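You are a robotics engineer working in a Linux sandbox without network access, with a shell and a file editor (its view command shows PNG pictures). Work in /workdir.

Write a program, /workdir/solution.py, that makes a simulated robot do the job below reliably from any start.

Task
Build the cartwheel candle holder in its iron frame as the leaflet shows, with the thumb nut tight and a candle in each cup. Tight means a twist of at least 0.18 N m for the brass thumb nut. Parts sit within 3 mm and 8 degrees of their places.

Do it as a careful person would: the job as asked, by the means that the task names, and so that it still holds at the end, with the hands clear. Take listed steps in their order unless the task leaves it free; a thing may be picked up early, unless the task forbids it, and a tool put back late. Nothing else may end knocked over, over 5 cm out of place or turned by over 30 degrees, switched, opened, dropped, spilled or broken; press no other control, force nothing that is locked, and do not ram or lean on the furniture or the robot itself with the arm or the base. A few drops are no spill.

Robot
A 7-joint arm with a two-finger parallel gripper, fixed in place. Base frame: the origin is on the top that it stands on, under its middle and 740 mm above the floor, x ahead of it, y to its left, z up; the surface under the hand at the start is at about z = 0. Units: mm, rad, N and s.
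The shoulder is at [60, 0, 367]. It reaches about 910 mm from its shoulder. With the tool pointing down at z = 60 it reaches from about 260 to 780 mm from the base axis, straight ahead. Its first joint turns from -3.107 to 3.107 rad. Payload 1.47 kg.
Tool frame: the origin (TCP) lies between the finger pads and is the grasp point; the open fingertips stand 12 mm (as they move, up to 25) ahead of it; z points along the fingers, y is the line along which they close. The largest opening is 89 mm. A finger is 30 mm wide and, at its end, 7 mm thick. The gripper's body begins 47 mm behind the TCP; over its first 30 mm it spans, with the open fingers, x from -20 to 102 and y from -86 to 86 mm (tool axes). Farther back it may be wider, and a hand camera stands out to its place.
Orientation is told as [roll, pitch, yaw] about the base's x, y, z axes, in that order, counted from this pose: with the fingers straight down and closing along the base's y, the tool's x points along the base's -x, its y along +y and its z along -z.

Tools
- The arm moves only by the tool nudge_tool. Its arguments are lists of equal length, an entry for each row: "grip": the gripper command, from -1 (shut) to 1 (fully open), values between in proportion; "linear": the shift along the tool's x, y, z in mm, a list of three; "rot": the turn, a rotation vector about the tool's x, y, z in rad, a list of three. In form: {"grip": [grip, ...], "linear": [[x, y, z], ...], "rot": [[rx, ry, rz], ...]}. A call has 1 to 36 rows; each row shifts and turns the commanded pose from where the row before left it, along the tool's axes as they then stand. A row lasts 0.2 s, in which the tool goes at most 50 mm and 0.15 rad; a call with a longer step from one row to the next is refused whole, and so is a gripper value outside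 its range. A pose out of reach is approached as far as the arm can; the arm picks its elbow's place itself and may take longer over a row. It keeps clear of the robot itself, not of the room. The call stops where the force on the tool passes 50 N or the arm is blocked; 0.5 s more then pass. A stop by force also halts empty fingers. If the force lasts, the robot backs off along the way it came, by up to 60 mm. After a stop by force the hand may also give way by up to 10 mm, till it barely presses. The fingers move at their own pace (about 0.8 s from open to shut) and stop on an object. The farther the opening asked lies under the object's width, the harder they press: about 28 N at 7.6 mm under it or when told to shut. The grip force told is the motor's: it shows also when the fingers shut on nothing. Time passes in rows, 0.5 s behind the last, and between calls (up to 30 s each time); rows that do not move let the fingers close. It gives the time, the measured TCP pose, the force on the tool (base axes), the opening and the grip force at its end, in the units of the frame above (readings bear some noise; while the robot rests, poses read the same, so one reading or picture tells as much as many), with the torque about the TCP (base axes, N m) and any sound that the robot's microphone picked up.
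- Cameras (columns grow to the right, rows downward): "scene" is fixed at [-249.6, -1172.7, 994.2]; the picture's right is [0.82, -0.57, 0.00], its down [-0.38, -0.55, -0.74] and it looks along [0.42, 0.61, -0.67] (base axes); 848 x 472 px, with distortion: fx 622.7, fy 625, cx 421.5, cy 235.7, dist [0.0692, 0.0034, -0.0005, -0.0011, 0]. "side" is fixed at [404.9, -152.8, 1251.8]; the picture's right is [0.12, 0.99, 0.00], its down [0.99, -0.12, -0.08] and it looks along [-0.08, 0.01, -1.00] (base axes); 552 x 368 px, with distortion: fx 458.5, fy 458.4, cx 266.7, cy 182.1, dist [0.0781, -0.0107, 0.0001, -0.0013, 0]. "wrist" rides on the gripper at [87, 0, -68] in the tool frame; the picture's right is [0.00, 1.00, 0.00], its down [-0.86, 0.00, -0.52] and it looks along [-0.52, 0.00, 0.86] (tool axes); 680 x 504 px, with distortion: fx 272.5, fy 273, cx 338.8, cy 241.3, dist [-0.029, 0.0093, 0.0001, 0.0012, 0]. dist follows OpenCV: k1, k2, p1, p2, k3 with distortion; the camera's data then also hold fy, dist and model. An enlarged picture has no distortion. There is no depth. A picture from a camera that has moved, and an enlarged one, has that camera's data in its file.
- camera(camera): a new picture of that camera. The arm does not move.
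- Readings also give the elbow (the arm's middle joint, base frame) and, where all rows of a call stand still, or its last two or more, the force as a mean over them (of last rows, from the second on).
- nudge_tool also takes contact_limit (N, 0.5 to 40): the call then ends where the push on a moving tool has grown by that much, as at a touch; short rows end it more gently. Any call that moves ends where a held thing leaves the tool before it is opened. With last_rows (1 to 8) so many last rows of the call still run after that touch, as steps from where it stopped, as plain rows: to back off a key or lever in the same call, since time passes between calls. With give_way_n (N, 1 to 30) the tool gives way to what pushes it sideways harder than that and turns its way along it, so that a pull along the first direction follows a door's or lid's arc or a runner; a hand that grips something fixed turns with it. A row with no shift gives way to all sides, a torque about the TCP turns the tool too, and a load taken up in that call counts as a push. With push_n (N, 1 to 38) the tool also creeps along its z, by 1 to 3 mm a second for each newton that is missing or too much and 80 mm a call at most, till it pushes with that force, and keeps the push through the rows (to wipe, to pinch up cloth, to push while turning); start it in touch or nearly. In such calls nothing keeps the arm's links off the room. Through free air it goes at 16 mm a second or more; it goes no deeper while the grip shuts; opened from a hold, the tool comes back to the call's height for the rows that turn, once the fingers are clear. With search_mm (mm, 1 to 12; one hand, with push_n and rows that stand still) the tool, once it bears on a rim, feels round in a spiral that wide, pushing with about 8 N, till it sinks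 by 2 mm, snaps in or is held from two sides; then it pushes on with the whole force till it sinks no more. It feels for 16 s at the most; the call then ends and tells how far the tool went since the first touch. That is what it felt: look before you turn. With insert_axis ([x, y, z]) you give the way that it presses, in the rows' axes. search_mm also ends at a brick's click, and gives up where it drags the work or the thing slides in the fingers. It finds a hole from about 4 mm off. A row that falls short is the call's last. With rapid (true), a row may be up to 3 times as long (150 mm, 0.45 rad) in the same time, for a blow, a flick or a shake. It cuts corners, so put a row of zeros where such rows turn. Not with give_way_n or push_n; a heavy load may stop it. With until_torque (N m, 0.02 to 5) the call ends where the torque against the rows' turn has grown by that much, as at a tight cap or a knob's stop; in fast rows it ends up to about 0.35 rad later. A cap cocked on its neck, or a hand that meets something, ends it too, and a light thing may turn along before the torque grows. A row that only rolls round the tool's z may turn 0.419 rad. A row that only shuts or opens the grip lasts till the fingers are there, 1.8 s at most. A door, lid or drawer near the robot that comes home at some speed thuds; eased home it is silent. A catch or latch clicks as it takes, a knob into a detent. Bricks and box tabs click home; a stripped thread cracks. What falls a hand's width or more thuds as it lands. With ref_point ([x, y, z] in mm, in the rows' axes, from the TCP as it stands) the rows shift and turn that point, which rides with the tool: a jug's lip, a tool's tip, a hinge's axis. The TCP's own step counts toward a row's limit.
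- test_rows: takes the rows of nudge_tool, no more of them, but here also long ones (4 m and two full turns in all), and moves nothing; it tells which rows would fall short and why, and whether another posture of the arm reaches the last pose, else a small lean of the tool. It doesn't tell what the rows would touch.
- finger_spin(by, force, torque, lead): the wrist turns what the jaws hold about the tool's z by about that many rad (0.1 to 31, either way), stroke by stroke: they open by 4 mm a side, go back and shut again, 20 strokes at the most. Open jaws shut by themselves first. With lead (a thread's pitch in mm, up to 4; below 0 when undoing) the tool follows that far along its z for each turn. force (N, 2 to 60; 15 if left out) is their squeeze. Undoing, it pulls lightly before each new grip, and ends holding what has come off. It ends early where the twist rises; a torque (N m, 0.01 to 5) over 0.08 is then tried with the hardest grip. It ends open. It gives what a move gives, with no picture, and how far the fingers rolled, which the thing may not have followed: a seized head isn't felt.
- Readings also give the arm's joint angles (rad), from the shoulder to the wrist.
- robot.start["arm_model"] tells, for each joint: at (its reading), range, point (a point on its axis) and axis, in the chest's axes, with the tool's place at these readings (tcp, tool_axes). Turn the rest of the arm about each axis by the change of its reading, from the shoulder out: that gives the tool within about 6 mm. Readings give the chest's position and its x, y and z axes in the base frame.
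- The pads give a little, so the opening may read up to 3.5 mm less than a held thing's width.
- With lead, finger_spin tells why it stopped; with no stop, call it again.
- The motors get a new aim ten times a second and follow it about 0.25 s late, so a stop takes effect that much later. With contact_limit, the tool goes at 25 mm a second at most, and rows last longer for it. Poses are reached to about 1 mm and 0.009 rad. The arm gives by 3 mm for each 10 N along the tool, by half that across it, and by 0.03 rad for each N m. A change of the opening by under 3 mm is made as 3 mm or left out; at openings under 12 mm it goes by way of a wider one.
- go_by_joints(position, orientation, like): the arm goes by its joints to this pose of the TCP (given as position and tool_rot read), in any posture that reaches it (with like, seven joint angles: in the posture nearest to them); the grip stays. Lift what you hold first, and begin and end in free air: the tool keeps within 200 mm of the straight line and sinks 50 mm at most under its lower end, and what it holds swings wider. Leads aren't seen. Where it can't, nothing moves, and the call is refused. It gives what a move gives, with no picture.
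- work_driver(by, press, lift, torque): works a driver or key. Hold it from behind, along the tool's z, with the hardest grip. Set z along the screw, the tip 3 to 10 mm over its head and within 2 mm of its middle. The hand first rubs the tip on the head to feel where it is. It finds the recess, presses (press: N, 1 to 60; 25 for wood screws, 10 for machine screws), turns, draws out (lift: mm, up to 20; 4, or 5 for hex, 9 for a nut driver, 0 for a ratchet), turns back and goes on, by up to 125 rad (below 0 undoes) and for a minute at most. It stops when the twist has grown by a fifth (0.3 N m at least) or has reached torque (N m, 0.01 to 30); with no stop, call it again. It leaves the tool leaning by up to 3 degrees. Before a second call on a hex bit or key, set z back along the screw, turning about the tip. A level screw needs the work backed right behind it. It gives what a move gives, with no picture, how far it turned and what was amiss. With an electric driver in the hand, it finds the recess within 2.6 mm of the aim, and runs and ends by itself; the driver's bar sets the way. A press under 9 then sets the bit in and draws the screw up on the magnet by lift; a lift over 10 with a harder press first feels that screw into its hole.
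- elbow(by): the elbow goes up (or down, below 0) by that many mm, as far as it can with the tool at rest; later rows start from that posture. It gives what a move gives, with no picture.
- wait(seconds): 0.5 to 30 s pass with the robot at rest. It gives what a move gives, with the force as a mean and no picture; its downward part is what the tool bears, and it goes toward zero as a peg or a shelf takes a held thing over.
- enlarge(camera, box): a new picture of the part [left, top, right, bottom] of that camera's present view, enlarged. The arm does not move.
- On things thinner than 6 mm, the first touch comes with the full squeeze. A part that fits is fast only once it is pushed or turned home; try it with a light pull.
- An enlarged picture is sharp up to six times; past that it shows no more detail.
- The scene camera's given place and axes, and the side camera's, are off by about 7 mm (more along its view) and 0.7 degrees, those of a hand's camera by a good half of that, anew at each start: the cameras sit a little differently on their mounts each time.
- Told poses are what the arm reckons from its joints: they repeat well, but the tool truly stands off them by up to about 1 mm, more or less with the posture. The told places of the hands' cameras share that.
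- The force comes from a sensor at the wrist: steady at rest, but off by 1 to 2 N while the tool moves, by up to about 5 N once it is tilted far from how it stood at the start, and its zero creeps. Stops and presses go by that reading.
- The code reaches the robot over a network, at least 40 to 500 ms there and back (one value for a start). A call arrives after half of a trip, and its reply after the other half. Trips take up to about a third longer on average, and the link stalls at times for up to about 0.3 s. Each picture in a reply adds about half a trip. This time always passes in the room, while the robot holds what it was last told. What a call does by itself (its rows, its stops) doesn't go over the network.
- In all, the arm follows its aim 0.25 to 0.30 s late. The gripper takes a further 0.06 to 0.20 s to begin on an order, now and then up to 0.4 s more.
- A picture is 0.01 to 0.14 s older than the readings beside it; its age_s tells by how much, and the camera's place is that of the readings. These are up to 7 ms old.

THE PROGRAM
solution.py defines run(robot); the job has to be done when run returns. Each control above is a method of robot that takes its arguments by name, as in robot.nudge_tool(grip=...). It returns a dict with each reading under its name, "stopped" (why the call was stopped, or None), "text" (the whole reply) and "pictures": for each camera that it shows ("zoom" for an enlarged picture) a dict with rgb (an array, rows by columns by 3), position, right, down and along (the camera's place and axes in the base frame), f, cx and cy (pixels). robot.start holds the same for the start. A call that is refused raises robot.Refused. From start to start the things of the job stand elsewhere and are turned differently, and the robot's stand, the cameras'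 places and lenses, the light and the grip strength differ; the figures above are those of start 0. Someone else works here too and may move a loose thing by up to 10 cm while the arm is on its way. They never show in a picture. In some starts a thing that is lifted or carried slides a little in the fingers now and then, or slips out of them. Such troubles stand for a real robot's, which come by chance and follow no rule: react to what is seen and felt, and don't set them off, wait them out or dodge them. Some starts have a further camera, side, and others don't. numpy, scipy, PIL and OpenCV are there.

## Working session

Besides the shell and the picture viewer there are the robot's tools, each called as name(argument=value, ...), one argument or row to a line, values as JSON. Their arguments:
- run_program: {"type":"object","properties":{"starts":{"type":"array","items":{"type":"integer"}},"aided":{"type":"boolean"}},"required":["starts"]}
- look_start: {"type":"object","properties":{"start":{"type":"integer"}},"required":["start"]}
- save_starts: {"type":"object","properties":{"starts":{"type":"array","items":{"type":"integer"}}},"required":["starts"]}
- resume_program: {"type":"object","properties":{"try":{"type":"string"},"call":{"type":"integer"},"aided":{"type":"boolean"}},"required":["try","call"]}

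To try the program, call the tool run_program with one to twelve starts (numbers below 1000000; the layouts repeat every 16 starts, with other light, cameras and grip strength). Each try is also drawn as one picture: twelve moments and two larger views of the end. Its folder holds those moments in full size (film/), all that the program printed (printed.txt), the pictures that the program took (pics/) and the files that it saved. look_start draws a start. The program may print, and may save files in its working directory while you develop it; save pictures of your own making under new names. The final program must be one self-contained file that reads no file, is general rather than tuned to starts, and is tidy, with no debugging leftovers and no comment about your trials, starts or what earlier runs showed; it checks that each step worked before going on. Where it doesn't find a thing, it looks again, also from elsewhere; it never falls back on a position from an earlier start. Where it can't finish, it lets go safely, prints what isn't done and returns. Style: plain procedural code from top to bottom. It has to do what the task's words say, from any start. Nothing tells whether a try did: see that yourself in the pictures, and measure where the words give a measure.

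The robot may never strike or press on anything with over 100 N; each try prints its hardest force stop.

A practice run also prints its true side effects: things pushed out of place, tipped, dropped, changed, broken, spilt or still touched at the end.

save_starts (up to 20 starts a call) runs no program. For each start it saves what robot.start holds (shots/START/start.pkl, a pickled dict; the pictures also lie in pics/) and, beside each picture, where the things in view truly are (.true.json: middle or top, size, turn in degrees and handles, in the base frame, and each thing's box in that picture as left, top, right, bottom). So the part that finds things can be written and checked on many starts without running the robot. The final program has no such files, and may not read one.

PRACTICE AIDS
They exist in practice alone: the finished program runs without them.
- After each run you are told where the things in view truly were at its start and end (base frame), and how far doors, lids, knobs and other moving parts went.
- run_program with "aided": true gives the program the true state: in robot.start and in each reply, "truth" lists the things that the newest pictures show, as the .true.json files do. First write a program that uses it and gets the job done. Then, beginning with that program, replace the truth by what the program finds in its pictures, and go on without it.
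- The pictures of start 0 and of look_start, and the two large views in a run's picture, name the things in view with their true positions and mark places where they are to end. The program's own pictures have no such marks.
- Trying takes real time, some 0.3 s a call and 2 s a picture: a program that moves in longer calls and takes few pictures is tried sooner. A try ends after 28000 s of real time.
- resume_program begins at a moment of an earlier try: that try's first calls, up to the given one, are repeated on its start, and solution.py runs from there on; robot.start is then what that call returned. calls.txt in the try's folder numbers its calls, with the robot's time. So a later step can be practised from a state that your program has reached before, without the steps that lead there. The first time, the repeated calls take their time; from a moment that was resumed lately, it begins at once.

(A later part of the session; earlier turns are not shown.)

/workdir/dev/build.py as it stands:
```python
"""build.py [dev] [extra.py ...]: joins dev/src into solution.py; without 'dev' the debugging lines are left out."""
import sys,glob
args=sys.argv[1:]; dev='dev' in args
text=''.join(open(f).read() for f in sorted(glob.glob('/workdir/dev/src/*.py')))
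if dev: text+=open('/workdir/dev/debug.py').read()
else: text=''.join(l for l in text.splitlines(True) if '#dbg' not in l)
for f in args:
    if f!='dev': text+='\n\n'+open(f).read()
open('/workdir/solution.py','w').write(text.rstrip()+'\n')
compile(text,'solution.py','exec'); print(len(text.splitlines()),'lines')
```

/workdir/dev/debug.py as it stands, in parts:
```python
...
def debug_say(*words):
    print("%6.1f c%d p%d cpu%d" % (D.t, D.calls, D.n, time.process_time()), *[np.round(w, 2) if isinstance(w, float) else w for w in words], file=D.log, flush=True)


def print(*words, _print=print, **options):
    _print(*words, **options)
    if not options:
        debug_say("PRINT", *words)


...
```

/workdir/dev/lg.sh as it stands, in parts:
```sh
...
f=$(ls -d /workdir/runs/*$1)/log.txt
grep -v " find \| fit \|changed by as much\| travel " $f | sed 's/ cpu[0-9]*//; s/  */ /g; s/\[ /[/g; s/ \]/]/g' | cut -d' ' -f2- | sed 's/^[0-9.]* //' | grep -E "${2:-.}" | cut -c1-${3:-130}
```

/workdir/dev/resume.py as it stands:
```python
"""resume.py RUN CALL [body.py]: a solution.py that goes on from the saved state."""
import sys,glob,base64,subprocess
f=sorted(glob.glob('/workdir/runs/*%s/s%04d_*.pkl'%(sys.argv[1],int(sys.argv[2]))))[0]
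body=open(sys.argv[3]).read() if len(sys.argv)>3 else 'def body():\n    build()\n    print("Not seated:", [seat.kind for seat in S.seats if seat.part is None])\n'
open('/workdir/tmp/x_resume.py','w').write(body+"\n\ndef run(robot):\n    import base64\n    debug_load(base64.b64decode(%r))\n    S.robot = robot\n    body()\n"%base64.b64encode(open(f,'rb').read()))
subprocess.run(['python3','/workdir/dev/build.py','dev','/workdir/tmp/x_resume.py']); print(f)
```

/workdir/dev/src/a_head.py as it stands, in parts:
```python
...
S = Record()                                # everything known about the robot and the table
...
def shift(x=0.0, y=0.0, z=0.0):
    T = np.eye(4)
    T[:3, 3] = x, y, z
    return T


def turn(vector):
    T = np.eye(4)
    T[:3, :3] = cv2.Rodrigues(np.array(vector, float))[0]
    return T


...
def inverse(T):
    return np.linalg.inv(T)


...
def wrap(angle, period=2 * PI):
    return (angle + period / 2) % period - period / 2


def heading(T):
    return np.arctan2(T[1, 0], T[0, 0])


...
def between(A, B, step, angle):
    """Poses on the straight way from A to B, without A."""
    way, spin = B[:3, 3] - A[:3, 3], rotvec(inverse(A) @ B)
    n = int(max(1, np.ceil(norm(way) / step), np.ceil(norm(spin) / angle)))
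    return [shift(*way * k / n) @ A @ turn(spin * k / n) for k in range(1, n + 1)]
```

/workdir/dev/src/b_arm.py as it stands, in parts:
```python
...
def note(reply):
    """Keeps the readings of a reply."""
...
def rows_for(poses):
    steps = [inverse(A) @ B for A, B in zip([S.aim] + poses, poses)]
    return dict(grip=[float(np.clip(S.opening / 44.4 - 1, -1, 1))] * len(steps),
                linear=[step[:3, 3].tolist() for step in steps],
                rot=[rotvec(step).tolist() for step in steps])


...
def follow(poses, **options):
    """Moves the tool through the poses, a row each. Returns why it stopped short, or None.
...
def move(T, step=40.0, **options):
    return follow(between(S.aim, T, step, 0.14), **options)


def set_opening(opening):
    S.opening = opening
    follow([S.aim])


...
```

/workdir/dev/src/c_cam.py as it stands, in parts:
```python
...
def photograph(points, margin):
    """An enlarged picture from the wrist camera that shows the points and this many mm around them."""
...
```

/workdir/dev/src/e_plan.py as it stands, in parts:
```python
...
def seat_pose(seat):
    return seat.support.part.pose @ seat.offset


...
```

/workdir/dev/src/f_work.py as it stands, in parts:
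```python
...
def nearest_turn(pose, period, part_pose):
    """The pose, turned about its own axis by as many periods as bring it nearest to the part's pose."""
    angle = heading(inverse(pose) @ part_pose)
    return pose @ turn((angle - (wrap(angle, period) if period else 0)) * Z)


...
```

```bash
cd /workdir && grep -v "^ \[" runs/020_start1/log.txt | sed 's/ cpu[0-9]*//; s/  */ /g; s/\[ /[/g; s/ \]/]/g' | cut -c1-200
```

```text
 0.0 c299 p83 TRY [273.6 -200.5 98.9] [-0.5 0.02 -0.25 2.88 0.03 0.23 0.03] [-0.22 0.75 19.99] [[-2.95 -1.92 -2.95 0.68 -2.95 -1.56 -2.95]
 621.0 c300 p83 stopped: stopped in row 9: the force on the tool changed by as much as was asked; the commanded pos
 621.8 c301 p83 TRY down [-0.99 0.66 36.] -0.80 [-0.5 0.08 -0.23 2.88 0.11 0.18 -0.03] [-0.8 1.1 0.] [-0.16, -0.1, 0.01] 27.7
 623.4 c302 p83 TRY first [-1.09 0.76 35.6] -2.81 [-0.2 0.09 -0.5 2.87 0.23 0.19 1.9] [0.6 -0.1 -5.5] [-0.15, -0.15, 0.04] 27.7
 628.3 c305 p83 TRY back [-0.19 0.26 32.] 0.79 [-0.68 0.1 -0.06 2.87 0.03 0.18 -1.56] [-0.5 0.9 -0.3] [-0.14, -0.09, 0.01] 38.3
 629.6 c306 p83 TRY shut [-0.79 0.66 31.9] 0.79 [-0.68 0.1 -0.06 2.87 0.03 0.18 -1.57] [-2.2 2.7 -0.2] [-0.1, -0.04, 0.03] 27.7
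 632.0 c307 p83 TRY turn [-1.09 0.36 31.1] -2.61 [-0.08 0.13 -0.57 2.85 0.38 0.19 1.59] [-2.5 2.1 -0.3] [-0.17, -0.11, 0.0] 27.7
 636.3 c310 p83 TRY back [0.21 0.26 31.8] 0.78 [-0.67 0.1 -0.07 2.86 0.03 0.18 -1.55] [-0.5 0.9 -0.2] [-0.14, -0.08, 0.01] 37.6
 637.5 c311 p83 TRY shut [-0.59 0.76 31.7] 0.78 [-0.67 0.1 -0.07 2.86 0.03 0.18 -1.55] [-2.3 2.8 0.1] [-0.09, -0.04, 0.01] 27.7
 639.9 c312 p83 TRY turn [-1.19 0.26 31.1] -2.62 [-0.07 0.13 -0.58 2.85 0.37 0.19 1.6] [-2.2 2.3 -0.2] [-0.05, -0.06, 0.01] 27.7
 644.4 c315 p83 TRY back [0.61 -0.54 32.5] 0.79 [-0.67 0.1 -0.07 2.86 0.02 0.18 -1.56] [-0.5 1. -0.5] [-0.15, -0.08, 0.01] 38.3
 645.7 c316 p83 TRY shut [-0.59 0.66 31.8] 0.79 [-0.69 0.1 -0.06 2.86 0.06 0.19 -1.59] [-2.5 3.3 0.3] [-0.09, -0.03, 0.01] 28.1
 648.1 c317 p83 TRY turn [-1.09 0.36 31.3] -2.62 [-0.09 0.13 -0.57 2.85 0.38 0.19 1.59] [-3.8 2.7 0.] [-0.2, -0.11, 0.03] 28.1
 652.6 c320 p83 TRY back [0.31 -0.44 31.8] 0.78 [-0.67 0.1 -0.08 2.86 0.04 0.18 -1.57] [-0.7 1.1 -0.3] [-0.16, -0.1, 0.01] 38.0
 654.0 c321 p83 TRY shut [-0.89 0.36 31.8] 0.78 [-0.67 0.1 -0.08 2.87 0.04 0.18 -1.57] [-2.4 2.9 -0.3] [-0.15, -0.05, 0.01] 27.7
 656.5 c322 p83 TRY turn [-0.79 0.56 31.] -2.62 [-0.07 0.13 -0.58 2.85 0.39 0.19 1.59] [-2.3 2.3 -0.2] [-0.18, -0.11, -0.02] 27.7
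 660.8 c325 p83 TRY back [0.01 -0.14 31.5] 0.79 [-0.68 0.1 -0.07 2.87 0.04 0.17 -1.57] [-0.6 0.8 -0.2] [-0.14, -0.09, 0.0] 38.3
 662.0 c326 p83 TRY shut [-0.99 0.36 31.1] 0.79 [-0.67 0.1 -0.07 2.86 0.03 0.19 -1.56] [-2.4 2.6 0.1] [-0.08, -0.03, 0.01] 27.7
 664.4 c327 p83 TRY turn [-0.69 0.46 30.4] -2.62 [-0.08 0.13 -0.57 2.85 0.39 0.2 1.59] [-2.6 1.5 -0.4] [-0.13, -0.13, -0.02] 27.7
 668.9 c330 p83 TRY back [-0.19 -0.64 31.5] 0.78 [-0.68 0.1 -0.07 2.86 0.05 0.18 -1.57] [-0.5 1.1 -0.5] [-0.17, -0.07, 0.0] 38.0
 670.2 c331 p83 TRY shut [-1.09 0.36 31.3] 0.78 [-0.68 0.1 -0.07 2.86 0.05 0.19 -1.58] [-2.3 3. 0.2] [-0.1, -0.02, 0.02] 27.7
 672.6 c332 p83 TRY turn [-0.49 0.96 30.5] -2.62 [-0.09 0.13 -0.57 2.85 0.38 0.2 1.59] [-3.1 1.4 -0.4] [-0.19, -0.13, 0.0] 27.7
 676.9 c335 p83 TRY back [-0.59 -0.74 31.7] 0.79 [-0.68 0.1 -0.07 2.87 0.03 0.17 -1.57] [-0.5 1.1 -0.5] [-0.18, -0.08, 0.01] 37.6
 678.1 c336 p83 TRY shut [-1.19 0.06 31.5] 0.79 [-0.68 0.1 -0.07 2.87 0.03 0.18 -1.56] [-2.3 3. 0.3] [-0.11, -0.02, 0.01] 27.7
 680.6 c337 p83 TRY turn [-0.29 0.96 30.7] -2.62 [-0.08 0.13 -0.57 2.85 0.36 0.2 1.61] [1. 3.6 -1.4] [-0.07, -0.19, 0.03] 27.7
 685.2 c340 p83 TRY back [-0.19 -0.64 32.2] 0.79 [-0.69 0.1 -0.06 2.87 0.04 0.17 -1.57] [-0.6 1.1 -0.5] [-0.17, -0.08, 0.01] 37.6
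 686.4 c341 p83 TRY shut [-0.49 0.76 32.1] 0.79 [-0.68 0.1 -0.06 2.86 0.03 0.19 -1.56] [-0.9 3.5 0.3] [-0.04, -0.05, 0.02] 28.1
 689.2 c342 p83 TRY turn [-1.19 0.36 31.5] -2.62 [-0.08 0.13 -0.58 2.85 0.36 0.2 1.61] [-2.3 2.1 -0.5] [-0.16, -0.12, 0.04] 28.1
 693.5 c345 p83 TRY back [-0.09 -0.14 31.9] 0.78 [-0.69 0.1 -0.06 2.86 0.06 0.18 -1.58] [-0.6 0.9 -0.5] [-0.16, -0.09, 0.01] 38.0
 694.7 c346 p83 TRY shut [-0.69 0.46 31.7] 0.78 [-0.69 0.1 -0.06 2.87 0.05 0.18 -1.58] [-2.9 2.3 0.8] [-0.13, -0.1, 0.0] 27.7
 697.3 c347 p83 TRY turn [-1.09 0.46 31.] -2.62 [-0.07 0.13 -0.58 2.85 0.38 0.19 1.59] [-1.9 2.1 -0.3] [-0.19, -0.18, -0.01] 27.7
 701.6 c350 p83 TRY back [0.21 -0.04 31.5] 0.78 [-0.68 0.1 -0.07 2.86 0.03 0.18 -1.56] [-0.4 1.2 -0.3] [-0.19, -0.07, 0.01] 38.3
 702.8 c351 p83 TRY shut [-0.59 0.76 32.] 0.78 [-0.68 0.1 -0.07 2.86 0.03 0.19 -1.56] [-2.4 2.8 -0.3] [-0.14, -0.04, 0.02] 28.1
 705.2 c352 p83 TRY turn [-0.99 0.36 31.4] -2.62 [-0.08 0.13 -0.58 2.85 0.35 0.2 1.62] [-2.1 2.1 -0.4] [-0.18, -0.04, 0.03] 28.1
 709.5 c355 p83 TRY back [0.51 0.46 32.5] 0.78 [-0.68 0.1 -0.07 2.86 0.02 0.18 -1.55] [-0.5 1. -0.5] [-0.16, -0.08, 0.02] 38.3
 710.8 c356 p83 TRY shut [-0.19 1.16 32.1] 0.79 [-0.69 0.1 -0.05 2.86 0.06 0.19 -1.59] [-2.1 2.9 -0.5] [-0.16, -0.07, 0.02] 27.7
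 713.0 c357 p83 stopped: stopped in row 8: the torque grew by the amount asked; the commanded pose is now the measu
 713.0 c357 p83 TRY turn [-0.89 -0.04 31.4] -1.74 [-0.25 0.11 -0.44 2.86 0.26 0.19 0.8] [-1.2 1.4 -0.4] [-0.14, -0.05, -0.05] 27.7
 713.8 c358 p83 TRY more [-0.89 0.06 31.4] -1.77 [-0.24 0.11 -0.44 2.86 0.27 0.19 0.83] [-1.1 1.2 -0.3] [-0.15, -0.1, 0.23] 27.7
 715.7 c360 p83 TRY more [-0.89 0.16 31.4] -1.83 [-0.24 0.11 -0.45 2.86 0.28 0.19 0.87] [-0.8 1.1 -0.5] [-0.16, -0.15, 0.24] 27.7
 717.6 c362 p83 TRY more [-0.89 0.26 31.4] -1.88 [-0.23 0.12 -0.46 2.86 0.28 0.19 0.92] [-0.5 0.9 -0.4] [-0.14, -0.07, 0.24] 28.1
 719.6 c364 p83 TRY more [-0.89 0.46 31.4] -1.93 [-0.22 0.12 -0.46 2.86 0.29 0.19 0.96] [-0.7 1.3 -0.2] [-0.14, -0.07, 0.22] 28.1
 721.5 c366 p83 TRY more [-0.89 0.46 31.4] -1.98 [-0.21 0.12 -0.47 2.86 0.3 0.19 1.01] [-0.9 1. -0.3] [-0.13, -0.1, 0.17] 28.1
 723.4 c368 p83 TRY more [-1.19 -0.14 31.4] -2.03 [-0.21 0.12 -0.47 2.86 0.31 0.19 1.04] [-0.9 1.1 -0.3] [-0.17, -0.15, 0.15] 28.1
 725.7 c370 p83 TRY open [-1.09 -0.04 31.4] -2.03 [-0.21 0.12 -0.47 2.86 0.31 0.19 1.05] [-0.6 1. -0.5] [-0.16, -0.09, 0.01] 38.3
```

```bash
cd /workdir && cp runs/018_start1/s0298_screw.pkl runs/020_start1/s0356_x.pkl && cat > tmp/b2.py <<'E'
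def body():
    note(S.robot.start); S.aim = S.tool; S.opening = 0
    def tell(label, r):
        debug_say("TRY", label, "%.3f %.3f" % (heading(S.tool), heading(S.aim)), S.force, r["moment"][2], S.gap, r["gripper_force"], r["stopped"] and "STOP")
    def go(poses, **o):
        r = note(S.robot.nudge_tool(**rows_for(poses), **o))
        S.aim = S.tool if r["stopped"] else poses[-1]
        return r
    def roll(angle, step, **o):
        n = int(np.ceil(abs(angle) / step))
        return go([S.aim @ turn(angle * k / n * Z) for k in range(1, n + 1)], **o)
    tell("shut", go([S.aim]))
    tell("a", roll(1.6, 0.4))
    for k in range(12):
        r = roll(0.06, 0.4)
        tell("b", r)
    for k in range(14):
        tell("c", roll(0.03, 0.4))
    print(r["text"])
    tell("w", note(S.robot.wait(seconds=2)))
    for k in range(12):
        tell("undo", roll(-0.03, 0.4))
E
python3 dev/resume.py 020_start1 356 tmp/b2.py
```

```text
1533 lines
/workdir/runs/020_start1/s0356_x.pkl
```

resume_program(
  try="020_start1",
  call=356,
)

```text
start 1: the program ran to its end; ended at 750 s after 41 calls; force stops 0; side effects: wheel thumb nut is still touched; picture: runs/021_start1/film.png
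truly, at the start (base frame, mm): iron wheel frame middle [274.0, -201.0, 32.0], turned -1.0 degrees; curved rim piece middle [299.0, 5.0, 13.0], turned 92.0 degrees; brass candle cup middle [20.0, -236.0, 18.0], turned -173.0 degrees; beeswax candle middle [380.0, -435.0, 56.0], turned -90.0 degrees; curved rim piece middle [250.0, 81.0, 13.0], turned 90.0 degrees; brass candle cup middle [452.0, -458.0, 18.0], turned 150.0 degrees; beeswax candle middle [380.0, -515.0, 56.0], turned -90.0 degrees; curved rim piece middle [243.0, 194.0, 13.0], turned 104.0 degrees; brass candle cup middle [227.0, -661.0, 18.0], turned 50.0 degrees; beeswax candle middle [380.0, -595.0, 56.0], turned -90.0 degrees; slotted wheel hub middle [465.0, 229.0, 13.0], turned -34.0 degrees; wheel spoke middle [-11.0, -332.0, 8.0], turned 168.0 degrees; wheel spoke middle [375.0, -378.0, 8.0], turned 7.0 degrees; wheel spoke middle [367.0, -732.0, 8.0], turned 101.0 degrees; wheel spoke middle [141.0, -442.0, 8.0], turned 3.0 degrees; wheel spoke middle [246.0, -440.0, 8.0], turned 102.0 degrees
truly, at the end (base frame, mm): iron wheel frame middle [273.0, -201.0, 32.0], turned -1.0 degrees; curved rim piece middle [224.0, -114.0, 26.0], turned 119.0 degrees; brass candle cup middle [20.0, -236.0, 18.0], turned -173.0 degrees; beeswax candle middle [380.0, -435.0, 56.0], turned -90.0 degrees; curved rim piece middle [222.0, -287.0, 26.0], turned -121.0 degrees; brass candle cup middle [452.0, -458.0, 18.0], turned 150.0 degrees; beeswax candle middle [380.0, -515.0, 56.0], turned -90.0 degrees; curved rim piece middle [373.0, -202.0, 26.0], turned -1.0 degrees; brass candle cup middle [227.0, -661.0, 18.0], turned 50.0 degrees; beeswax candle middle [380.0, -595.0, 56.0], turned -90.0 degrees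; slotted wheel hub middle [273.0, -201.0, 26.0], turned 179.0 degrees; wheel spoke middle [212.0, -165.0, 32.0], turned 149.0 degrees; wheel spoke middle [334.0, -167.0, 32.0], turned -151.0 degrees; wheel spoke middle [334.0, -237.0, 32.0], turned 150.0 degrees; wheel spoke middle [274.0, -131.0, 32.0], turned -91.0 degrees; wheel spoke middle [212.0, -235.0, 32.0], turned -151.0 degrees
time_s: 725.8
position: [274.0, -201.6, 83.3]
tool_rot: [0.001, 0.004, -0.91]
ft_force: [-0.4, 1.3, -0.3]
moment: [-0.12, -0.15, 0.06]
finger_gap: 27.7
gripper_force: 24.1
joint angles: [0.225, 0.176, -0.829, 2.831, 0.611, 0.234, 2.857]
elbow: [152.8, -18.1, 648.9]
joints allow a turn about the tool's z of: [0.698, -6.283]
chest position: [-0.1, 0.1, 367.1]
chest axes: [[1.0, 0.0, 0.0], [0.0, 1.0, 0.0], [0.0, 0.0, 1.0]]
```

```bash
cd /workdir && grep -v "^ \[" runs/021_start1/log.txt | sed 's/ cpu[0-9]*//; s/  */ /g; s/\[ /[/g; s/ \]/]/g' | cut -c1-200
```

```text
 713.0 c300 p83 stopped: stopped in row 8: the torque grew by the amount asked; the commanded pose is now the measu
 714.3 c301 p83 TRY shut -1.735 -1.737 [-0.5 1.7 -0.4] -0.02 27.7 24.1 None
 715.7 c302 p83 TRY a 2.948 2.947 [-2.1 3.5 1.9] 0.09 27.7 25.4 None
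 716.6 c303 p83 TRY b 2.891 2.887 [-0.4 4.6 0.] 0.09 27.7 24.1 None
 717.4 c304 p83 TRY b 2.829 2.827 [-0.3 4.2 0.3] 0.01 27.7 23.9 None
 718.2 c305 p83 TRY b 2.770 2.767 [0.4 5. 0.2] 0.13 27.7 23.3 None
 719.1 c306 p83 TRY b 2.718 2.707 [-0.9 5.3 1.6] 0.22 27.7 22.8 None
 719.9 c307 p83 TRY b 2.659 2.647 [0.1 4.5 -0.4] 0.26 27.7 24.0 None
 720.8 c308 p83 TRY b 2.594 2.587 [0.7 4.1 -0.3] 0.26 27.7 24.2 None
 721.7 c309 p83 TRY b 2.533 2.527 [-1.8 5.6 3.] 0.22 27.7 25.0 None
 722.5 c310 p83 TRY b 2.475 2.467 [0.5 4. -0.5] 0.22 28.1 25.2 None
 723.3 c311 p83 TRY b 2.416 2.407 [0.5 3.6 -0.4] 0.18 28.1 25.2 None
 724.1 c312 p83 TRY b 2.353 2.347 [0.4 3.6 -0.5] 0.13 28.1 25.0 None
 725.0 c313 p83 TRY b 2.290 2.287 [-1.1 2. -0.4] 0.09 27.7 25.1 None
 725.8 c314 p83 TRY b 2.232 2.227 [-0.4 1.3 -0.3] 0.06 27.7 24.1 None
 726.6 c315 p83 TRY c 2.199 2.197 [-0.4 1.4 -0.4] 0.07 27.7 23.8 None
 727.5 c316 p83 TRY c 2.175 2.167 [-0.4 1.5 -0.2] 0.02 27.7 23.7 None
 728.3 c317 p83 TRY c 2.146 2.137 [-0.5 1.3 -0.5] 0.01 27.7 23.0 None
 729.1 c318 p83 TRY c 2.116 2.107 [-0.7 0.6 -0.4] 0.23 27.7 23.1 None
 730.0 c319 p83 TRY c 2.083 2.077 [-0.5 1.4 -0.4] 0.24 27.7 23.2 None
 730.8 c320 p83 TRY c 2.058 2.047 [0.1 0.3 -0.4] 0.21 27.7 23.3 None
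 731.6 c321 p83 TRY c 2.029 2.017 [-0.7 1.4 -0.6] 0.2 27.7 24.1 None
 732.4 c322 p83 TRY c 1.999 1.987 [-1.8 1.4 2.1] 0.21 27.7 23.6 None
 733.3 c323 p83 TRY c 1.964 1.957 [-0.8 1.1 -0.4] 0.25 27.7 24.3 None
 734.1 c324 p83 TRY c 1.938 1.927 [-1. 1. -0.5] 0.21 27.7 24.6 None
 734.9 c325 p83 TRY c 1.908 1.897 [-0.9 0.7 -0.4] 0.26 27.7 25.4 None
 735.8 c326 p83 TRY c 1.875 1.867 [-1.1 1.2 -0.1] 0.21 28.1 25.3 None
 736.6 c327 p83 TRY c 1.844 1.837 [0.8 3. -0.6] 0.21 28.1 24.9 None
 737.4 c328 p83 TRY c 1.814 1.807 [-0.3 1.6 -0.5] 0.14 28.1 25.1 None
 737.4 c328 p83 PRINT time_s: 725.8
position: [274.0, -201.6, 83.3]
tool_rot: [0.001, 0.004, -0.91]
ft_force: [-0.4, 1.3, -0.3]
moment: [-0.12, -0.15, 0.06]
finger_gap: 27.7
gripper_force: 24.1
joint angles: [0.225, 0.176, -0.829, 2.831, 0.611, 0.234, 2.857]
elbow: [152.8, -18.1, 648.9]
joints allow a turn about the tool's z of: [0.698, -6.283]
chest position: [-0.1, 0.1, 367.1]
chest axes: [[1.0, 0.0, 0.0], [0.0, 1.0, 0.0], [0.0, 0.0, 1.0]]
 740.0 c329 p83 TRY w 1.809 1.807 [-1.2 1.4 2.4] 0.01 28.1 24.9 None
 740.8 c330 p83 TRY undo 1.829 1.837 [-0.3 0.6 -0.1] -0.14 28.1 24.5 None
 741.7 c331 p83 TRY undo 1.868 1.867 [-0.4 0.8 -0.2] -0.11 28.1 25.0 None
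 742.5 c332 p83 TRY undo 1.892 1.897 [-0.4 0.8 0.1] -0.08 28.1 24.6 None
 743.3 c333 p83 TRY undo 1.926 1.927 [-0.4 1. 0.1] -0.08 27.7 24.3 None
 744.1 c334 p83 TRY undo 1.953 1.957 [-0.2 0.5 -0.4] -0.04 27.7 24.6 None
 745.0 c335 p83 TRY undo 1.988 1.987 [0.1 0.8 0.] -0.05 27.7 24.3 None
 745.8 c336 p83 TRY undo 2.015 2.017 [0. 0.9 -0.3] -0.07 27.7 23.9 None
 746.6 c337 p83 TRY undo 2.046 2.047 [1.3 -0.6 -0.2] -0.01 27.7 23.3 None
 747.5 c338 p83 TRY undo 2.074 2.077 [-0.4 1.1 0.3] -0.05 27.7 23.2 None
 748.3 c339 p83 TRY undo 2.102 2.107 [-0.3 1. -0.2] -0.11 27.7 22.8 None
 749.1 c340 p83 TRY undo 2.137 2.137 [0.1 0.8 0.] -0.16 27.7 22.8 None
 750.0 c341 p83 TRY undo 2.161 2.167 [0.3 1. 0.1] -0.22 27.7 23.2 None
```

```bash
cd /workdir && cat > tmp/b2.py <<'E'
def body():
    note(S.robot.start); S.aim = S.tool; S.opening = 0
    def tell(label, r):
        debug_say("TRY", label, "%.3f" % wrap(heading(home) - heading(S.tool)), S.force, r["moment"][2], S.gap, r["gripper_force"], r["stopped"] and "STOP")
    def go(poses, **o):
        r = note(S.robot.nudge_tool(**rows_for(poses), **o))
        S.aim = S.tool if r["stopped"] else poses[-1]
        return r
    def roll(angle, step, **o):
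        n = int(np.ceil(abs(angle) / step))
        return go([S.aim @ turn(angle * k / n * Z) for k in range(1, n + 1)], **o)
    S.opening = 38
    go([S.aim])
    roll(-1.5, 0.4)
    home = S.aim
    seat = [s for s in S.seats if s.kind == "nut"][0]
    for thr in (0.15, 0.2, 0.25, 0.3, 0.35, 0.4, 0.5, 0.3, 0.2):
        photograph(seat_pose(seat)[:3, 3] + 10 * Z, 18)
        S.opening = 0
        tell("shut", go([S.aim]))
        tell("thr %.2f" % thr, roll(1.2, 0.04, until_torque=thr))
        S.opening = 38
        go([S.aim])
        go(between(S.aim, home, 10, 0.14))
E
python3 dev/resume.py 020_start1 356 tmp/b2.py
```

```text
1535 lines
/workdir/runs/020_start1/s0356_x.pkl
```

resume_program(
  try="020_start1",
  call=356,
)

```text
start 1: the program ran to its end; ended at 797 s after 47 calls; force stops 0; side effects: none; picture: runs/022_start1/film.png
truly, at the start (base frame, mm): iron wheel frame middle [274.0, -201.0, 32.0], turned -1.0 degrees; curved rim piece middle [299.0, 5.0, 13.0], turned 92.0 degrees; brass candle cup middle [20.0, -236.0, 18.0], turned -173.0 degrees; beeswax candle middle [380.0, -435.0, 56.0], turned -90.0 degrees; curved rim piece middle [250.0, 81.0, 13.0], turned 90.0 degrees; brass candle cup middle [452.0, -458.0, 18.0], turned 150.0 degrees; beeswax candle middle [380.0, -515.0, 56.0], turned -90.0 degrees; curved rim piece middle [243.0, 194.0, 13.0], turned 104.0 degrees; brass candle cup middle [227.0, -661.0, 18.0], turned 50.0 degrees; beeswax candle middle [380.0, -595.0, 56.0], turned -90.0 degrees; slotted wheel hub middle [465.0, 229.0, 13.0], turned -34.0 degrees; wheel spoke middle [-11.0, -332.0, 8.0], turned 168.0 degrees; wheel spoke middle [375.0, -378.0, 8.0], turned 7.0 degrees; wheel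 spoke middle [367.0, -732.0, 8.0], turned 101.0 degrees; wheel spoke middle [141.0, -442.0, 8.0], turned 3.0 degrees; wheel spoke middle [246.0, -440.0, 8.0], turned 102.0 degrees
truly, at the end (base frame, mm): iron wheel frame middle [273.0, -201.0, 32.0], turned -1.0 degrees; curved rim piece middle [224.0, -114.0, 26.0], turned 119.0 degrees; brass candle cup middle [20.0, -236.0, 18.0], turned -173.0 degrees; beeswax candle middle [380.0, -435.0, 56.0], turned -90.0 degrees; curved rim piece middle [222.0, -287.0, 26.0], turned -121.0 degrees; brass candle cup middle [452.0, -458.0, 18.0], turned 150.0 degrees; beeswax candle middle [380.0, -515.0, 56.0], turned -90.0 degrees; curved rim piece middle [373.0, -202.0, 26.0], turned -1.0 degrees; brass candle cup middle [227.0, -661.0, 18.0], turned 50.0 degrees; beeswax candle middle [380.0, -595.0, 56.0], turned -90.0 degrees; slotted wheel hub middle [273.0, -201.0, 26.0], turned 179.0 degrees; wheel spoke middle [212.0, -165.0, 32.0], turned 149.0 degrees; wheel spoke middle [334.0, -167.0, 32.0], turned -151.0 degrees; wheel spoke middle [334.0, -237.0, 32.0], turned 150.0 degrees; wheel spoke middle [274.0, -131.0, 32.0], turned -91.0 degrees; wheel spoke middle [212.0, -235.0, 32.0], turned -151.0 degrees
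```

```bash
cd /workdir && d=$(ls -d runs/* | tail -1); echo $d; grep TRY $d/log.txt | sed 's/ cpu[0-9]*//; s/  */ /g; s/\[ /[/g; s/ \]/]/g' | cut -c1-200; cat dev/show.py
```

```text
runs/022_start1
 717.5 c304 p84 TRY shut -0.003 [1.6 3.3 -0.2] -0.04 27.7 28.1 None
 719.6 c305 p84 TRY thr 0.15 0.154 [0. 2.5 -0.3] -0.15 27.7 28.1 STOP
 723.3 c309 p85 TRY shut -0.008 [-1.3 0.6 0.2] 0.05 27.7 27.8 None
 725.4 c310 p85 TRY thr 0.20 0.152 [-0.2 1.6 -0.1] -0.14 27.7 27.8 STOP
 729.0 c314 p86 TRY shut -0.005 [0.4 3.4 0.1] 0.04 27.7 27.7 None
 730.8 c315 p86 TRY thr 0.25 0.175 [-0.3 1.8 -0.1] -0.09 27.7 28.3 STOP
 735.1 c319 p87 TRY shut -0.008 [-1.1 0.6 0.2] 0.03 27.7 27.9 None
 743.3 c320 p87 TRY thr 0.30 1.186 [-0.8 1. -0.3] 0.15 28.1 27.6 None
 748.4 c324 p88 TRY shut -0.010 [0.7 3.7 0.5] -0.08 27.7 27.8 None
 756.6 c325 p88 TRY thr 0.35 1.188 [-0.8 1. -0.1] 0.15 28.1 27.7 None
 761.5 c329 p89 TRY shut -0.010 [0.7 2.5 -0.2] -0.08 27.7 26.9 None
 769.3 c330 p89 TRY thr 0.40 1.182 [-0.6 1.2 -0.2] 0.17 28.1 28.3 None
 774.4 c334 p90 TRY shut -0.010 [0.3 3.2 0.] -0.04 27.7 28.1 None
 781.8 c335 p90 TRY thr 0.50 1.182 [-0.8 0.9 -0.5] 0.17 28.1 27.5 None
 786.6 c339 p91 TRY shut -0.011 [-0.9 1.3 0.2] 0.07 27.7 28.0 None
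 788.8 c340 p91 TRY thr 0.30 0.241 [0.2 1.9 -0.3] -0.09 27.7 28.2 STOP
 792.5 c344 p92 TRY shut -0.001 [0.5 3.1 0.] -0.06 27.7 27.9 None
 794.5 c345 p92 TRY thr 0.20 0.214 [0.1 2.8 -0.4] -0.12 27.7 27.7 STOP
"""show.py RUN cols scale n1 n2 ...: overlays of the saved views (with the state after the fit where there is one)."""
exec(open('/workdir/dev/lib.py').read())
def load_view(run,n,label=''):
    d=pickle.load(open(f'{run}/v{n:03d}.pkl','rb')); S.mount=d['mount']
    if d['white'] is not None: S.white=d['white']
    v=make_view(cv2.imdecode(d['jpg'],1),d['f'],d['centre'],d['tool'],d['gap']); v.d=d
    fs=sorted(glob.glob(f'{run}/f{n:03d}_{label}*.pkl')); st=pickle.load(open(fs[0],'rb')) if fs else d['things']; v.label=fs[0].split('/')[-1][:-4] if fs else str(n)
    if not hasattr(S,'stand'): read_kit(); S.stand=S.things[0]; S.leaf=leaflet_shape()
    S.things=[S.stand]
    for k,p,seated in st[1:]:
        t=Record(kind=k,shape=S.leaf,pose=p,seat=None) if k=='leaflet' else make_thing(k,p); t.seated=seated; S.things.append(t)
    return v
def rundir(r): return glob.glob(f'/workdir/runs/*{r}')[0]
if __name__=='__main__':
    run=rundir(sys.argv[1]); ims=[]
    for a in sys.argv[4:]:
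        v=load_view(run,int(a.rstrip('r'))); k=float(sys.argv[3])
        im=overlay(v,[] if a.endswith('r') else S.things[1:],k=k,others=S.things); cv2.putText(im,v.label,(4,14),0,.5,(0,0,255),1); ims.append(im)
    mont(ims,'/workdir/tmp/m.png',int(sys.argv[2]))
```

```bash
cd /workdir && python3 dev/show.py 022_start1 3 0.6 84r 85r 86r 87r 88r 89r 90r 91r 92r
```

```text
(no output)
```

View /workdir/tmp/m.png

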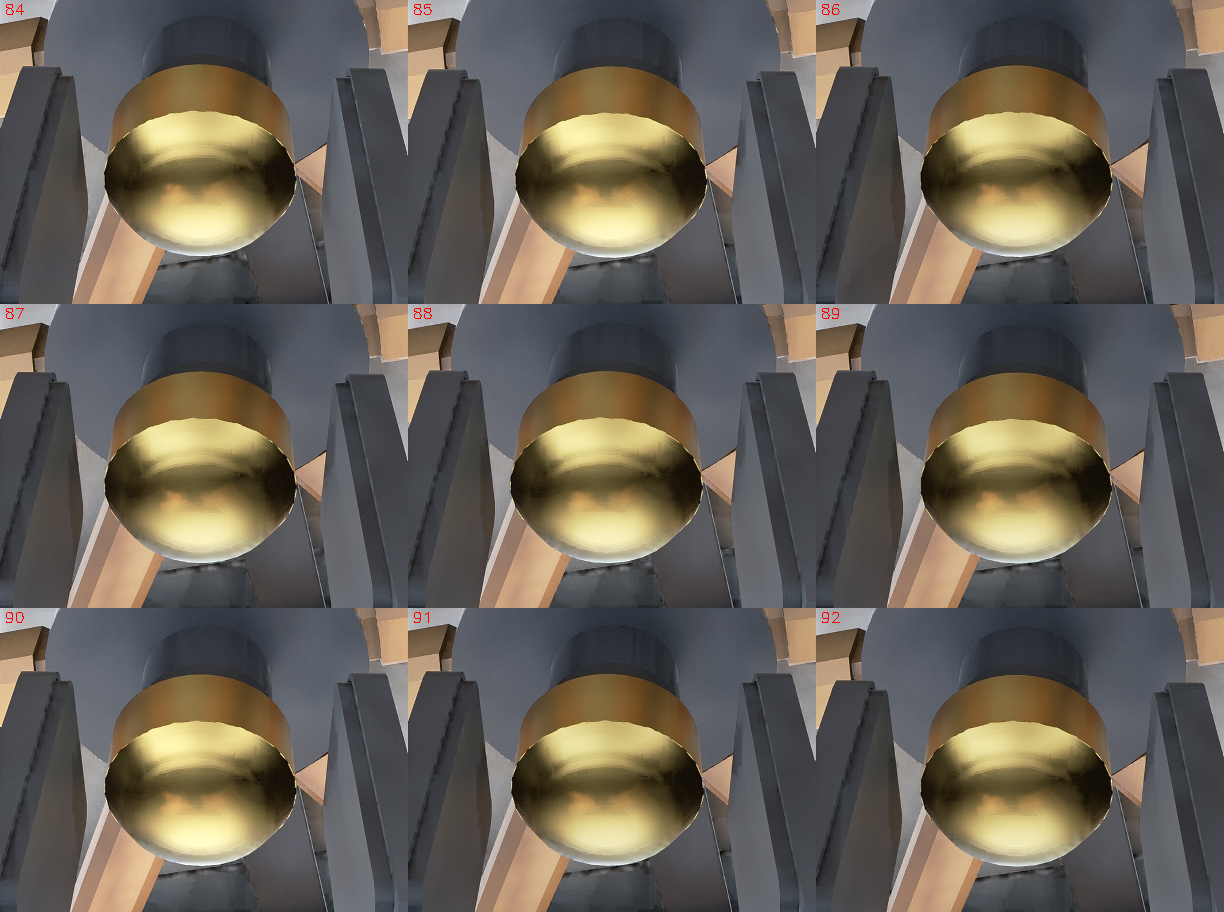

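```bash
cd /workdir && cat > tmp/b1.py <<'E'
def body():
    seat = [s for s in S.seats if s.kind == "nut"][0]
    goal = nearest_turn(seat_pose(seat), 0, S.tool @ S.held) @ inverse(S.held)
    def tell(label, r):
        debug_say("TRY", label, (S.tool - goal)[:3, 3], "%.2f" % S.joints[6], S.force, S.gap, r and "STOP")
    def roll(angle, step, **o):
        n = int(np.ceil(abs(angle) / step))
        return follow([S.aim @ turn(angle * k / n * Z) for k in range(1, n + 1)], **o)
    for aside, angle in ((3, 0), (2, 2), (0, 0), (0, 0.5), (0, 1), (0, 2)):
        g = shift(aside) @ goal
        move(shift(z=16) @ g)
        tell("aside %d angle %.1f down" % (aside, angle), move(shift(z=6) @ g, 1.5, contact_limit=3))
        if angle:
            tell("rolled", roll(angle, 0.4))
        held = move(shift(z=5) @ S.aim, 1, contact_limit=4)
        tell("pull", held)
        if held:
            break
    photograph(seat_pose(seat)[:3, 3] + 10 * Z, 25)
    set_opening(38)
    photograph(seat_pose(seat)[:3, 3] + 10 * Z, 25)
E
python3 dev/resume.py 018_start1 298 tmp/b1.py
```

```text
1532 lines
/workdir/runs/018_start1/s0298_screw.pkl
```

resume_program(
  try="018_start1",
  call=298,
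)

```text
start 1: the program ran to its end; ended at 642 s after 17 calls; force stops 0; side effects: none; picture: runs/023_start1/film.png
truly, at the start (base frame, mm): iron wheel frame middle [274.0, -201.0, 32.0], turned -1.0 degrees; curved rim piece middle [299.0, 5.0, 13.0], turned 92.0 degrees; brass candle cup middle [20.0, -236.0, 18.0], turned -173.0 degrees; beeswax candle middle [380.0, -435.0, 56.0], turned -90.0 degrees; curved rim piece middle [250.0, 81.0, 13.0], turned 90.0 degrees; brass candle cup middle [452.0, -458.0, 18.0], turned 150.0 degrees; beeswax candle middle [380.0, -515.0, 56.0], turned -90.0 degrees; curved rim piece middle [243.0, 194.0, 13.0], turned 104.0 degrees; brass candle cup middle [227.0, -661.0, 18.0], turned 50.0 degrees; beeswax candle middle [380.0, -595.0, 56.0], turned -90.0 degrees; slotted wheel hub middle [465.0, 229.0, 13.0], turned -34.0 degrees; wheel spoke middle [-11.0, -332.0, 8.0], turned 168.0 degrees; wheel spoke middle [375.0, -378.0, 8.0], turned 7.0 degrees; wheel spoke middle [367.0, -732.0, 8.0], turned 101.0 degrees; wheel spoke middle [141.0, -442.0, 8.0], turned 3.0 degrees; wheel spoke middle [246.0, -440.0, 8.0], turned 102.0 degrees
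truly, at the end (base frame, mm): iron wheel frame middle [273.0, -201.0, 32.0], turned -1.0 degrees; curved rim piece middle [224.0, -114.0, 26.0], turned 119.0 degrees; brass candle cup middle [20.0, -236.0, 18.0], turned -173.0 degrees; beeswax candle middle [380.0, -435.0, 56.0], turned -90.0 degrees; curved rim piece middle [221.0, -287.0, 26.0], turned -121.0 degrees; brass candle cup middle [452.0, -458.0, 18.0], turned 150.0 degrees; beeswax candle middle [380.0, -515.0, 56.0], turned -90.0 degrees; curved rim piece middle [373.0, -202.0, 26.0], turned -1.0 degrees; brass candle cup middle [227.0, -661.0, 18.0], turned 50.0 degrees; beeswax candle middle [380.0, -595.0, 56.0], turned -90.0 degrees; slotted wheel hub middle [273.0, -201.0, 26.0], turned 179.0 degrees; wheel spoke middle [212.0, -165.0, 32.0], turned 149.0 degrees; wheel spoke middle [334.0, -167.0, 32.0], turned -151.0 degrees; wheel spoke middle [334.0, -237.0, 32.0], turned 150.0 degrees; wheel spoke middle [274.0, -131.0, 32.0], turned -91.0 degrees; wheel spoke middle [212.0, -235.0, 32.0], turned -151.0 degrees
```

```bash
cd /workdir && d=$(ls -d runs/* | tail -1); echo $d; grep "TRY\|text" $d/log.txt | sed 's/ cpu[0-9]*//; s/  */ /g; s/\[ /[/g; s/ \]/]/g' | cut -c1-200
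```

```text
runs/023_start1
 620.9 c301 p83 TRY aside 3 angle 0.0 down [1.68 -0.05 11.29] -0.01 [-1.5 0.3 -0.5] 27.7 STOP
 622.6 c302 p83 TRY pull [2.18 0.05 16.89] 0.01 [-0.6 1.2 -1.1] 27.7 None
 625.1 c304 p83 TRY aside 2 angle 2.0 down [1.98 0.05 11.29] -0.01 [-1.6 0.3 -0.4] 27.7 STOP
 626.7 c305 p83 TRY rolled [2.28 0.25 11.69] 1.94 [-1. 1. -1.1] 27.7 None
 628.3 c306 p83 TRY pull [2.68 -0.15 16.69] 1.98 [-0.6 0.9 -1.2] 27.7 None
 634.0 c308 p83 TRY aside 0 angle 0.0 down [-0.02 0.15 8.69] -0.06 [-0.7 1.1 -1.1] 27.7 STOP
 635.6 c309 p83 TRY pull [-0.22 0.85 13.69] -0.02 [-0.7 1. -1.] 27.7 None
 638.4 c311 p83 TRY aside 0 angle 0.5 down [-0.32 0.25 8.59] -0.06 [-0.4 1.3 -0.6] 27.7 STOP
 639.4 c312 p83 TRY rolled [-0.32 0.15 8.49] 0.43 [-2.3 1.4 -3.6] 27.7 None
 640.6 c313 p83 TRY pull [-0.32 0.15 8.49] 0.43 [-2.8 2. -0.7] 27.7 STOP
```

```bash
cd /workdir && python3 - <<'P'
import re,glob,numpy as np,collections
np.set_printoptions(precision=1,suppress=True,linewidth=200)
R=collections.defaultdict(list);Pz=collections.defaultdict(list);F=[]
for f in sorted(glob.glob('runs/018*/log.txt')):
    last=None;rest=None
    for l in open(f):
        w=l.split()
        if len(w)<6: continue
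        vs=[list(map(float,x.split())) for x in re.findall(r'\[([-0-9. e]+)\]',l)]
        if w[4]=='seated?': last=[float(w[5]),float(w[6])]+vs[0]+[float(w[-1])*100]
        elif w[4:6]==['fit','seated']: R[w[6]].append(last)
        elif w[4]=='pressed': Pz[w[5]].append(vs[0]+vs[1])
        elif w[4]=='frame': F.append([float(w[5])]+vs[0])
for k,v in R.items():
    v=np.array(v); print(k,len(v),'share min %.2f pres min %.2f'%(v[:,0].min(),v[:,1].min()),'xy',np.sort(np.hypot(v[:,2],v[:,3]))[-3:],'z',np.sort(v[:,4])[[0,len(v)//2,-1]],'tilt',v[:,5].max())
for k,v in Pz.items():
    v=np.array(v); print(k,len(v),'pressed mean',v.mean(0),'sd',v.std(0))
F=np.array(F); print('frame share pct',np.percentile(F[:,0],[0,2,10,50])*100,'z change',np.percentile(F[:,3],[0,10,50,90,100]),'xy',np.percentile(np.hypot(F[:,1],F[:,2]),[50,90,100]))
P
cat tmp/t8.py | head -50; cat dev/refine.py
```

```text
rim 12 share min 0.80 pres min 0.78 xy [0.8 1.  1.1] z [0.4 1.2 2.1] tilt 3.0
hub 5 share min 0.79 pres min 0.82 xy [0.5 1.1 2. ] z [0.4 2.1 4. ] tilt 1.0
spoke 24 share min 0.78 pres min 0.92 xy [1.6 1.6 2. ] z [-0.4  0.3  1.5] tilt 4.0
washer 4 share min 0.80 pres min 0.19 xy [0.7 1.  1.1] z [0.2 0.7 0.7] tilt 1.0
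nut 4 share min 0.04 pres min 0.02 xy [0.4 0.7 2.7] z [0.9 1.9 1.9] tilt 2.0
cup 9 share min 0.87 pres min 0.84 xy [0.8 1.1 1.4] z [-4.  -1.1 -0.2] tilt 1.0
candle 9 share min 0.79 pres min 0.92 xy [1.3 1.4 2.2] z [-1.9  0.3  1.5] tilt 1.0
rim 12 pressed mean [ 0.3 -0.2  1.   0.1  0.2] sd [0.5 0.5 1.1 0.5 0.5]
hub 5 pressed mean [0.5 0.1 1.3 0.5 0.1] sd [0.3 0.3 0.5 0.3 0.2]
spoke 24 pressed mean [ 0.4 -0.1 -0.5 -0.5 -0.1] sd [0.6 0.5 0.6 0.6 0.5]
washer 4 pressed mean [-0.1  0.3  0.9  0.6  0.2] sd [0.6 0.3 0.3 0.4 0.2]
cup 9 pressed mean [-0.3  0.4 -0.8 -0.4  0.3] sd [0.7 0.4 0.3 0.6 0.5]
candle 16 pressed mean [0.4 1.3 1.5 1.4 0.1] sd [1.3 3.  3.  3.2 0.8]
frame share pct [15.  52.6 63.1 76.5] z change [-2.4 -0.8  0.   0.7  3. ] xy [0.6 1.2 3.4]
exec(open('/workdir/dev/refine.py').read())
run=rundir('012_start13'); ims=[]
def get(kind,ns,upright=True):
    V=[load_view(run,n) for n in ns]
    t=min(things_of(kind),key=lambda t:norm(project(V[0],centre_of(t))[0]-[340,252]))
    if upright: t.pose=flat(*centre_of(t)[:2],t.pose[2,3] if kind=='candle' else 0,0)
    else:
        forget(t); t=settle('cup',t.pose,V[:2]); S.things.append(t)
    fit(t,V,[2,2,0,0,0,0] if upright else [2,2,1,.05,.05,.05]); p=t.pose; obs=[]
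    if not upright: print('tilt',np.arccos(p[2,2]),'z',p[2,3],apply(p,t.shape.cloud)[:,2].min())
    for n,v in zip(ns,V):
        t.pose=p; sp=[1,1,1,0,0,0]; fit(t,[v],sp); print(n,(t.pose-p)[:3,3],end='; ')
        def cl(q):
            r=np.hypot(q[0],q[1]); prof=PROF[kind]; d=[np.hypot(r-a,q[2]-b) for a,b in prof]; k=int(np.argmin(d))
            if d[k]<.15: return rings(np.r_[q[:2]*prof[k][0]/r,prof[k][1]])
            return [(f'wall {r:.1f}',np.r_[q[:2]/r,0])] if any(abs(r-a)<.01 for a,b in prof) else []
        o=rows(t,v,[x for x in S.things if x is not t],cl,.8)
        if o: obs.append((o,{n:(range(3),[1,1,1])}))
        if n in SHOW: ims.append(overlay(v,[t],k=.8,others=S.things))
    print()
    return obs
import re
src=open('/workdir/dev/src/b0_shapes.py').read()
PROF={k:eval(re.search(r'def %s_shape.*?lathe\((\[.*?\])'%k,src,re.S).group(1)) for k in ('nut','cup','washer','candle')}
SHOW=[15,19,45,49,33,31,53,57,27]
for kind,sets in (('cup',[(range(43,51),1),(range(37,43),1),(range(29,37),0)]),):
    res=solve(sum([get(kind,list(ns),u) for ns,u in sets],[]),.7); print(kind)
    print('; '.join(n.replace('  ','')+' %.2f(%.2f)'%res[n] for n in sorted(k for k in res if isinstance(k,str)) if res[n][1]<.5))
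mont(ims,'tmp/m.png',3)
"""Joint regression of the edge rings of a shape over many views."""
exec(open('/workdir/dev/show.py').read().split("if __name__")[0])
def rows(thing,view,others,classify,reach=1.2):
    about=shift(*centre_of(thing))
    f=edge_profiles(thing,view,others,about,reach)
    if not f: return None
    P=visible_edges(thing,view,others)[0]; L=apply(inverse(thing.pose),P)
    off,clear=nearest_edges(f)
    local=f.rates[:,:3]@thing.pose[:3,:3]
    items=[classify(p) for p in L]     # list of (name, direction) pairs for each point
    return Record(off=off,clear=clear,w=f.weights,rates=f.rates,local=local,items=items,scale=f.scale)
def solve(obs,prior=1.5):
    """obs: list of (rows, {group name: (columns of rates, sd)})"""
    idx={}; sd=[]
    def col(n,s):
        if n not in idx: idx[n]=len(sd); sd.append(s)
        return idx[n]
    I,J,Vv,y,w,noise=[],[],[],[],[],[]; r=0
    for o,groups in obs:
        n=len(o.off)
        for g,(cols,sds) in groups.items():
            for c,s in zip(cols,sds):
                if s>0: I+=list(range(r,r+n)); J+=[col((g,c),s)]*n; Vv+=list(o.rates[:,c])
        for i,its in enumerate(o.items):
            for name,d in its: I.append(r+i); J.append(col(name,prior)); Vv.append(o.local[i]@d)
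        y+=list(o.off); w+=list(o.clear*(o.w>0)*min(1,150/n)); noise+=[np.hypot(.4,.12*o.scale)]*n; r+=n
    from scipy import sparse
    A=sparse.csr_matrix((Vv,(I,J)),shape=(r,len(sd))); y,w,noise,sd=map(np.array,(y,w,noise,sd)); x=np.zeros(len(sd))
    for it in range(25):
        k=max(1,4-it/4); m=(y-A@x)/noise/k; ww=w/(1+m**2)/noise**2
        H=(A.T@sparse.diags(ww)@A).toarray()+np.diag(1/sd**2); x=np.linalg.solve(H,A.T@(ww*y))
    C=np.sqrt(np.diag(np.linalg.inv(H)))
    return {n:(x[i],C[i]) for n,i in idx.items()}
def rings(p,tag=''):
    r=np.hypot(p[0],p[1]); n=f'{tag}r{r:5.0f} z{p[2]:5.1f}'
    return [(n+' dr',np.array([p[0],p[1],0])/max(r,1e-6)),(n+' dz',Z)]
```

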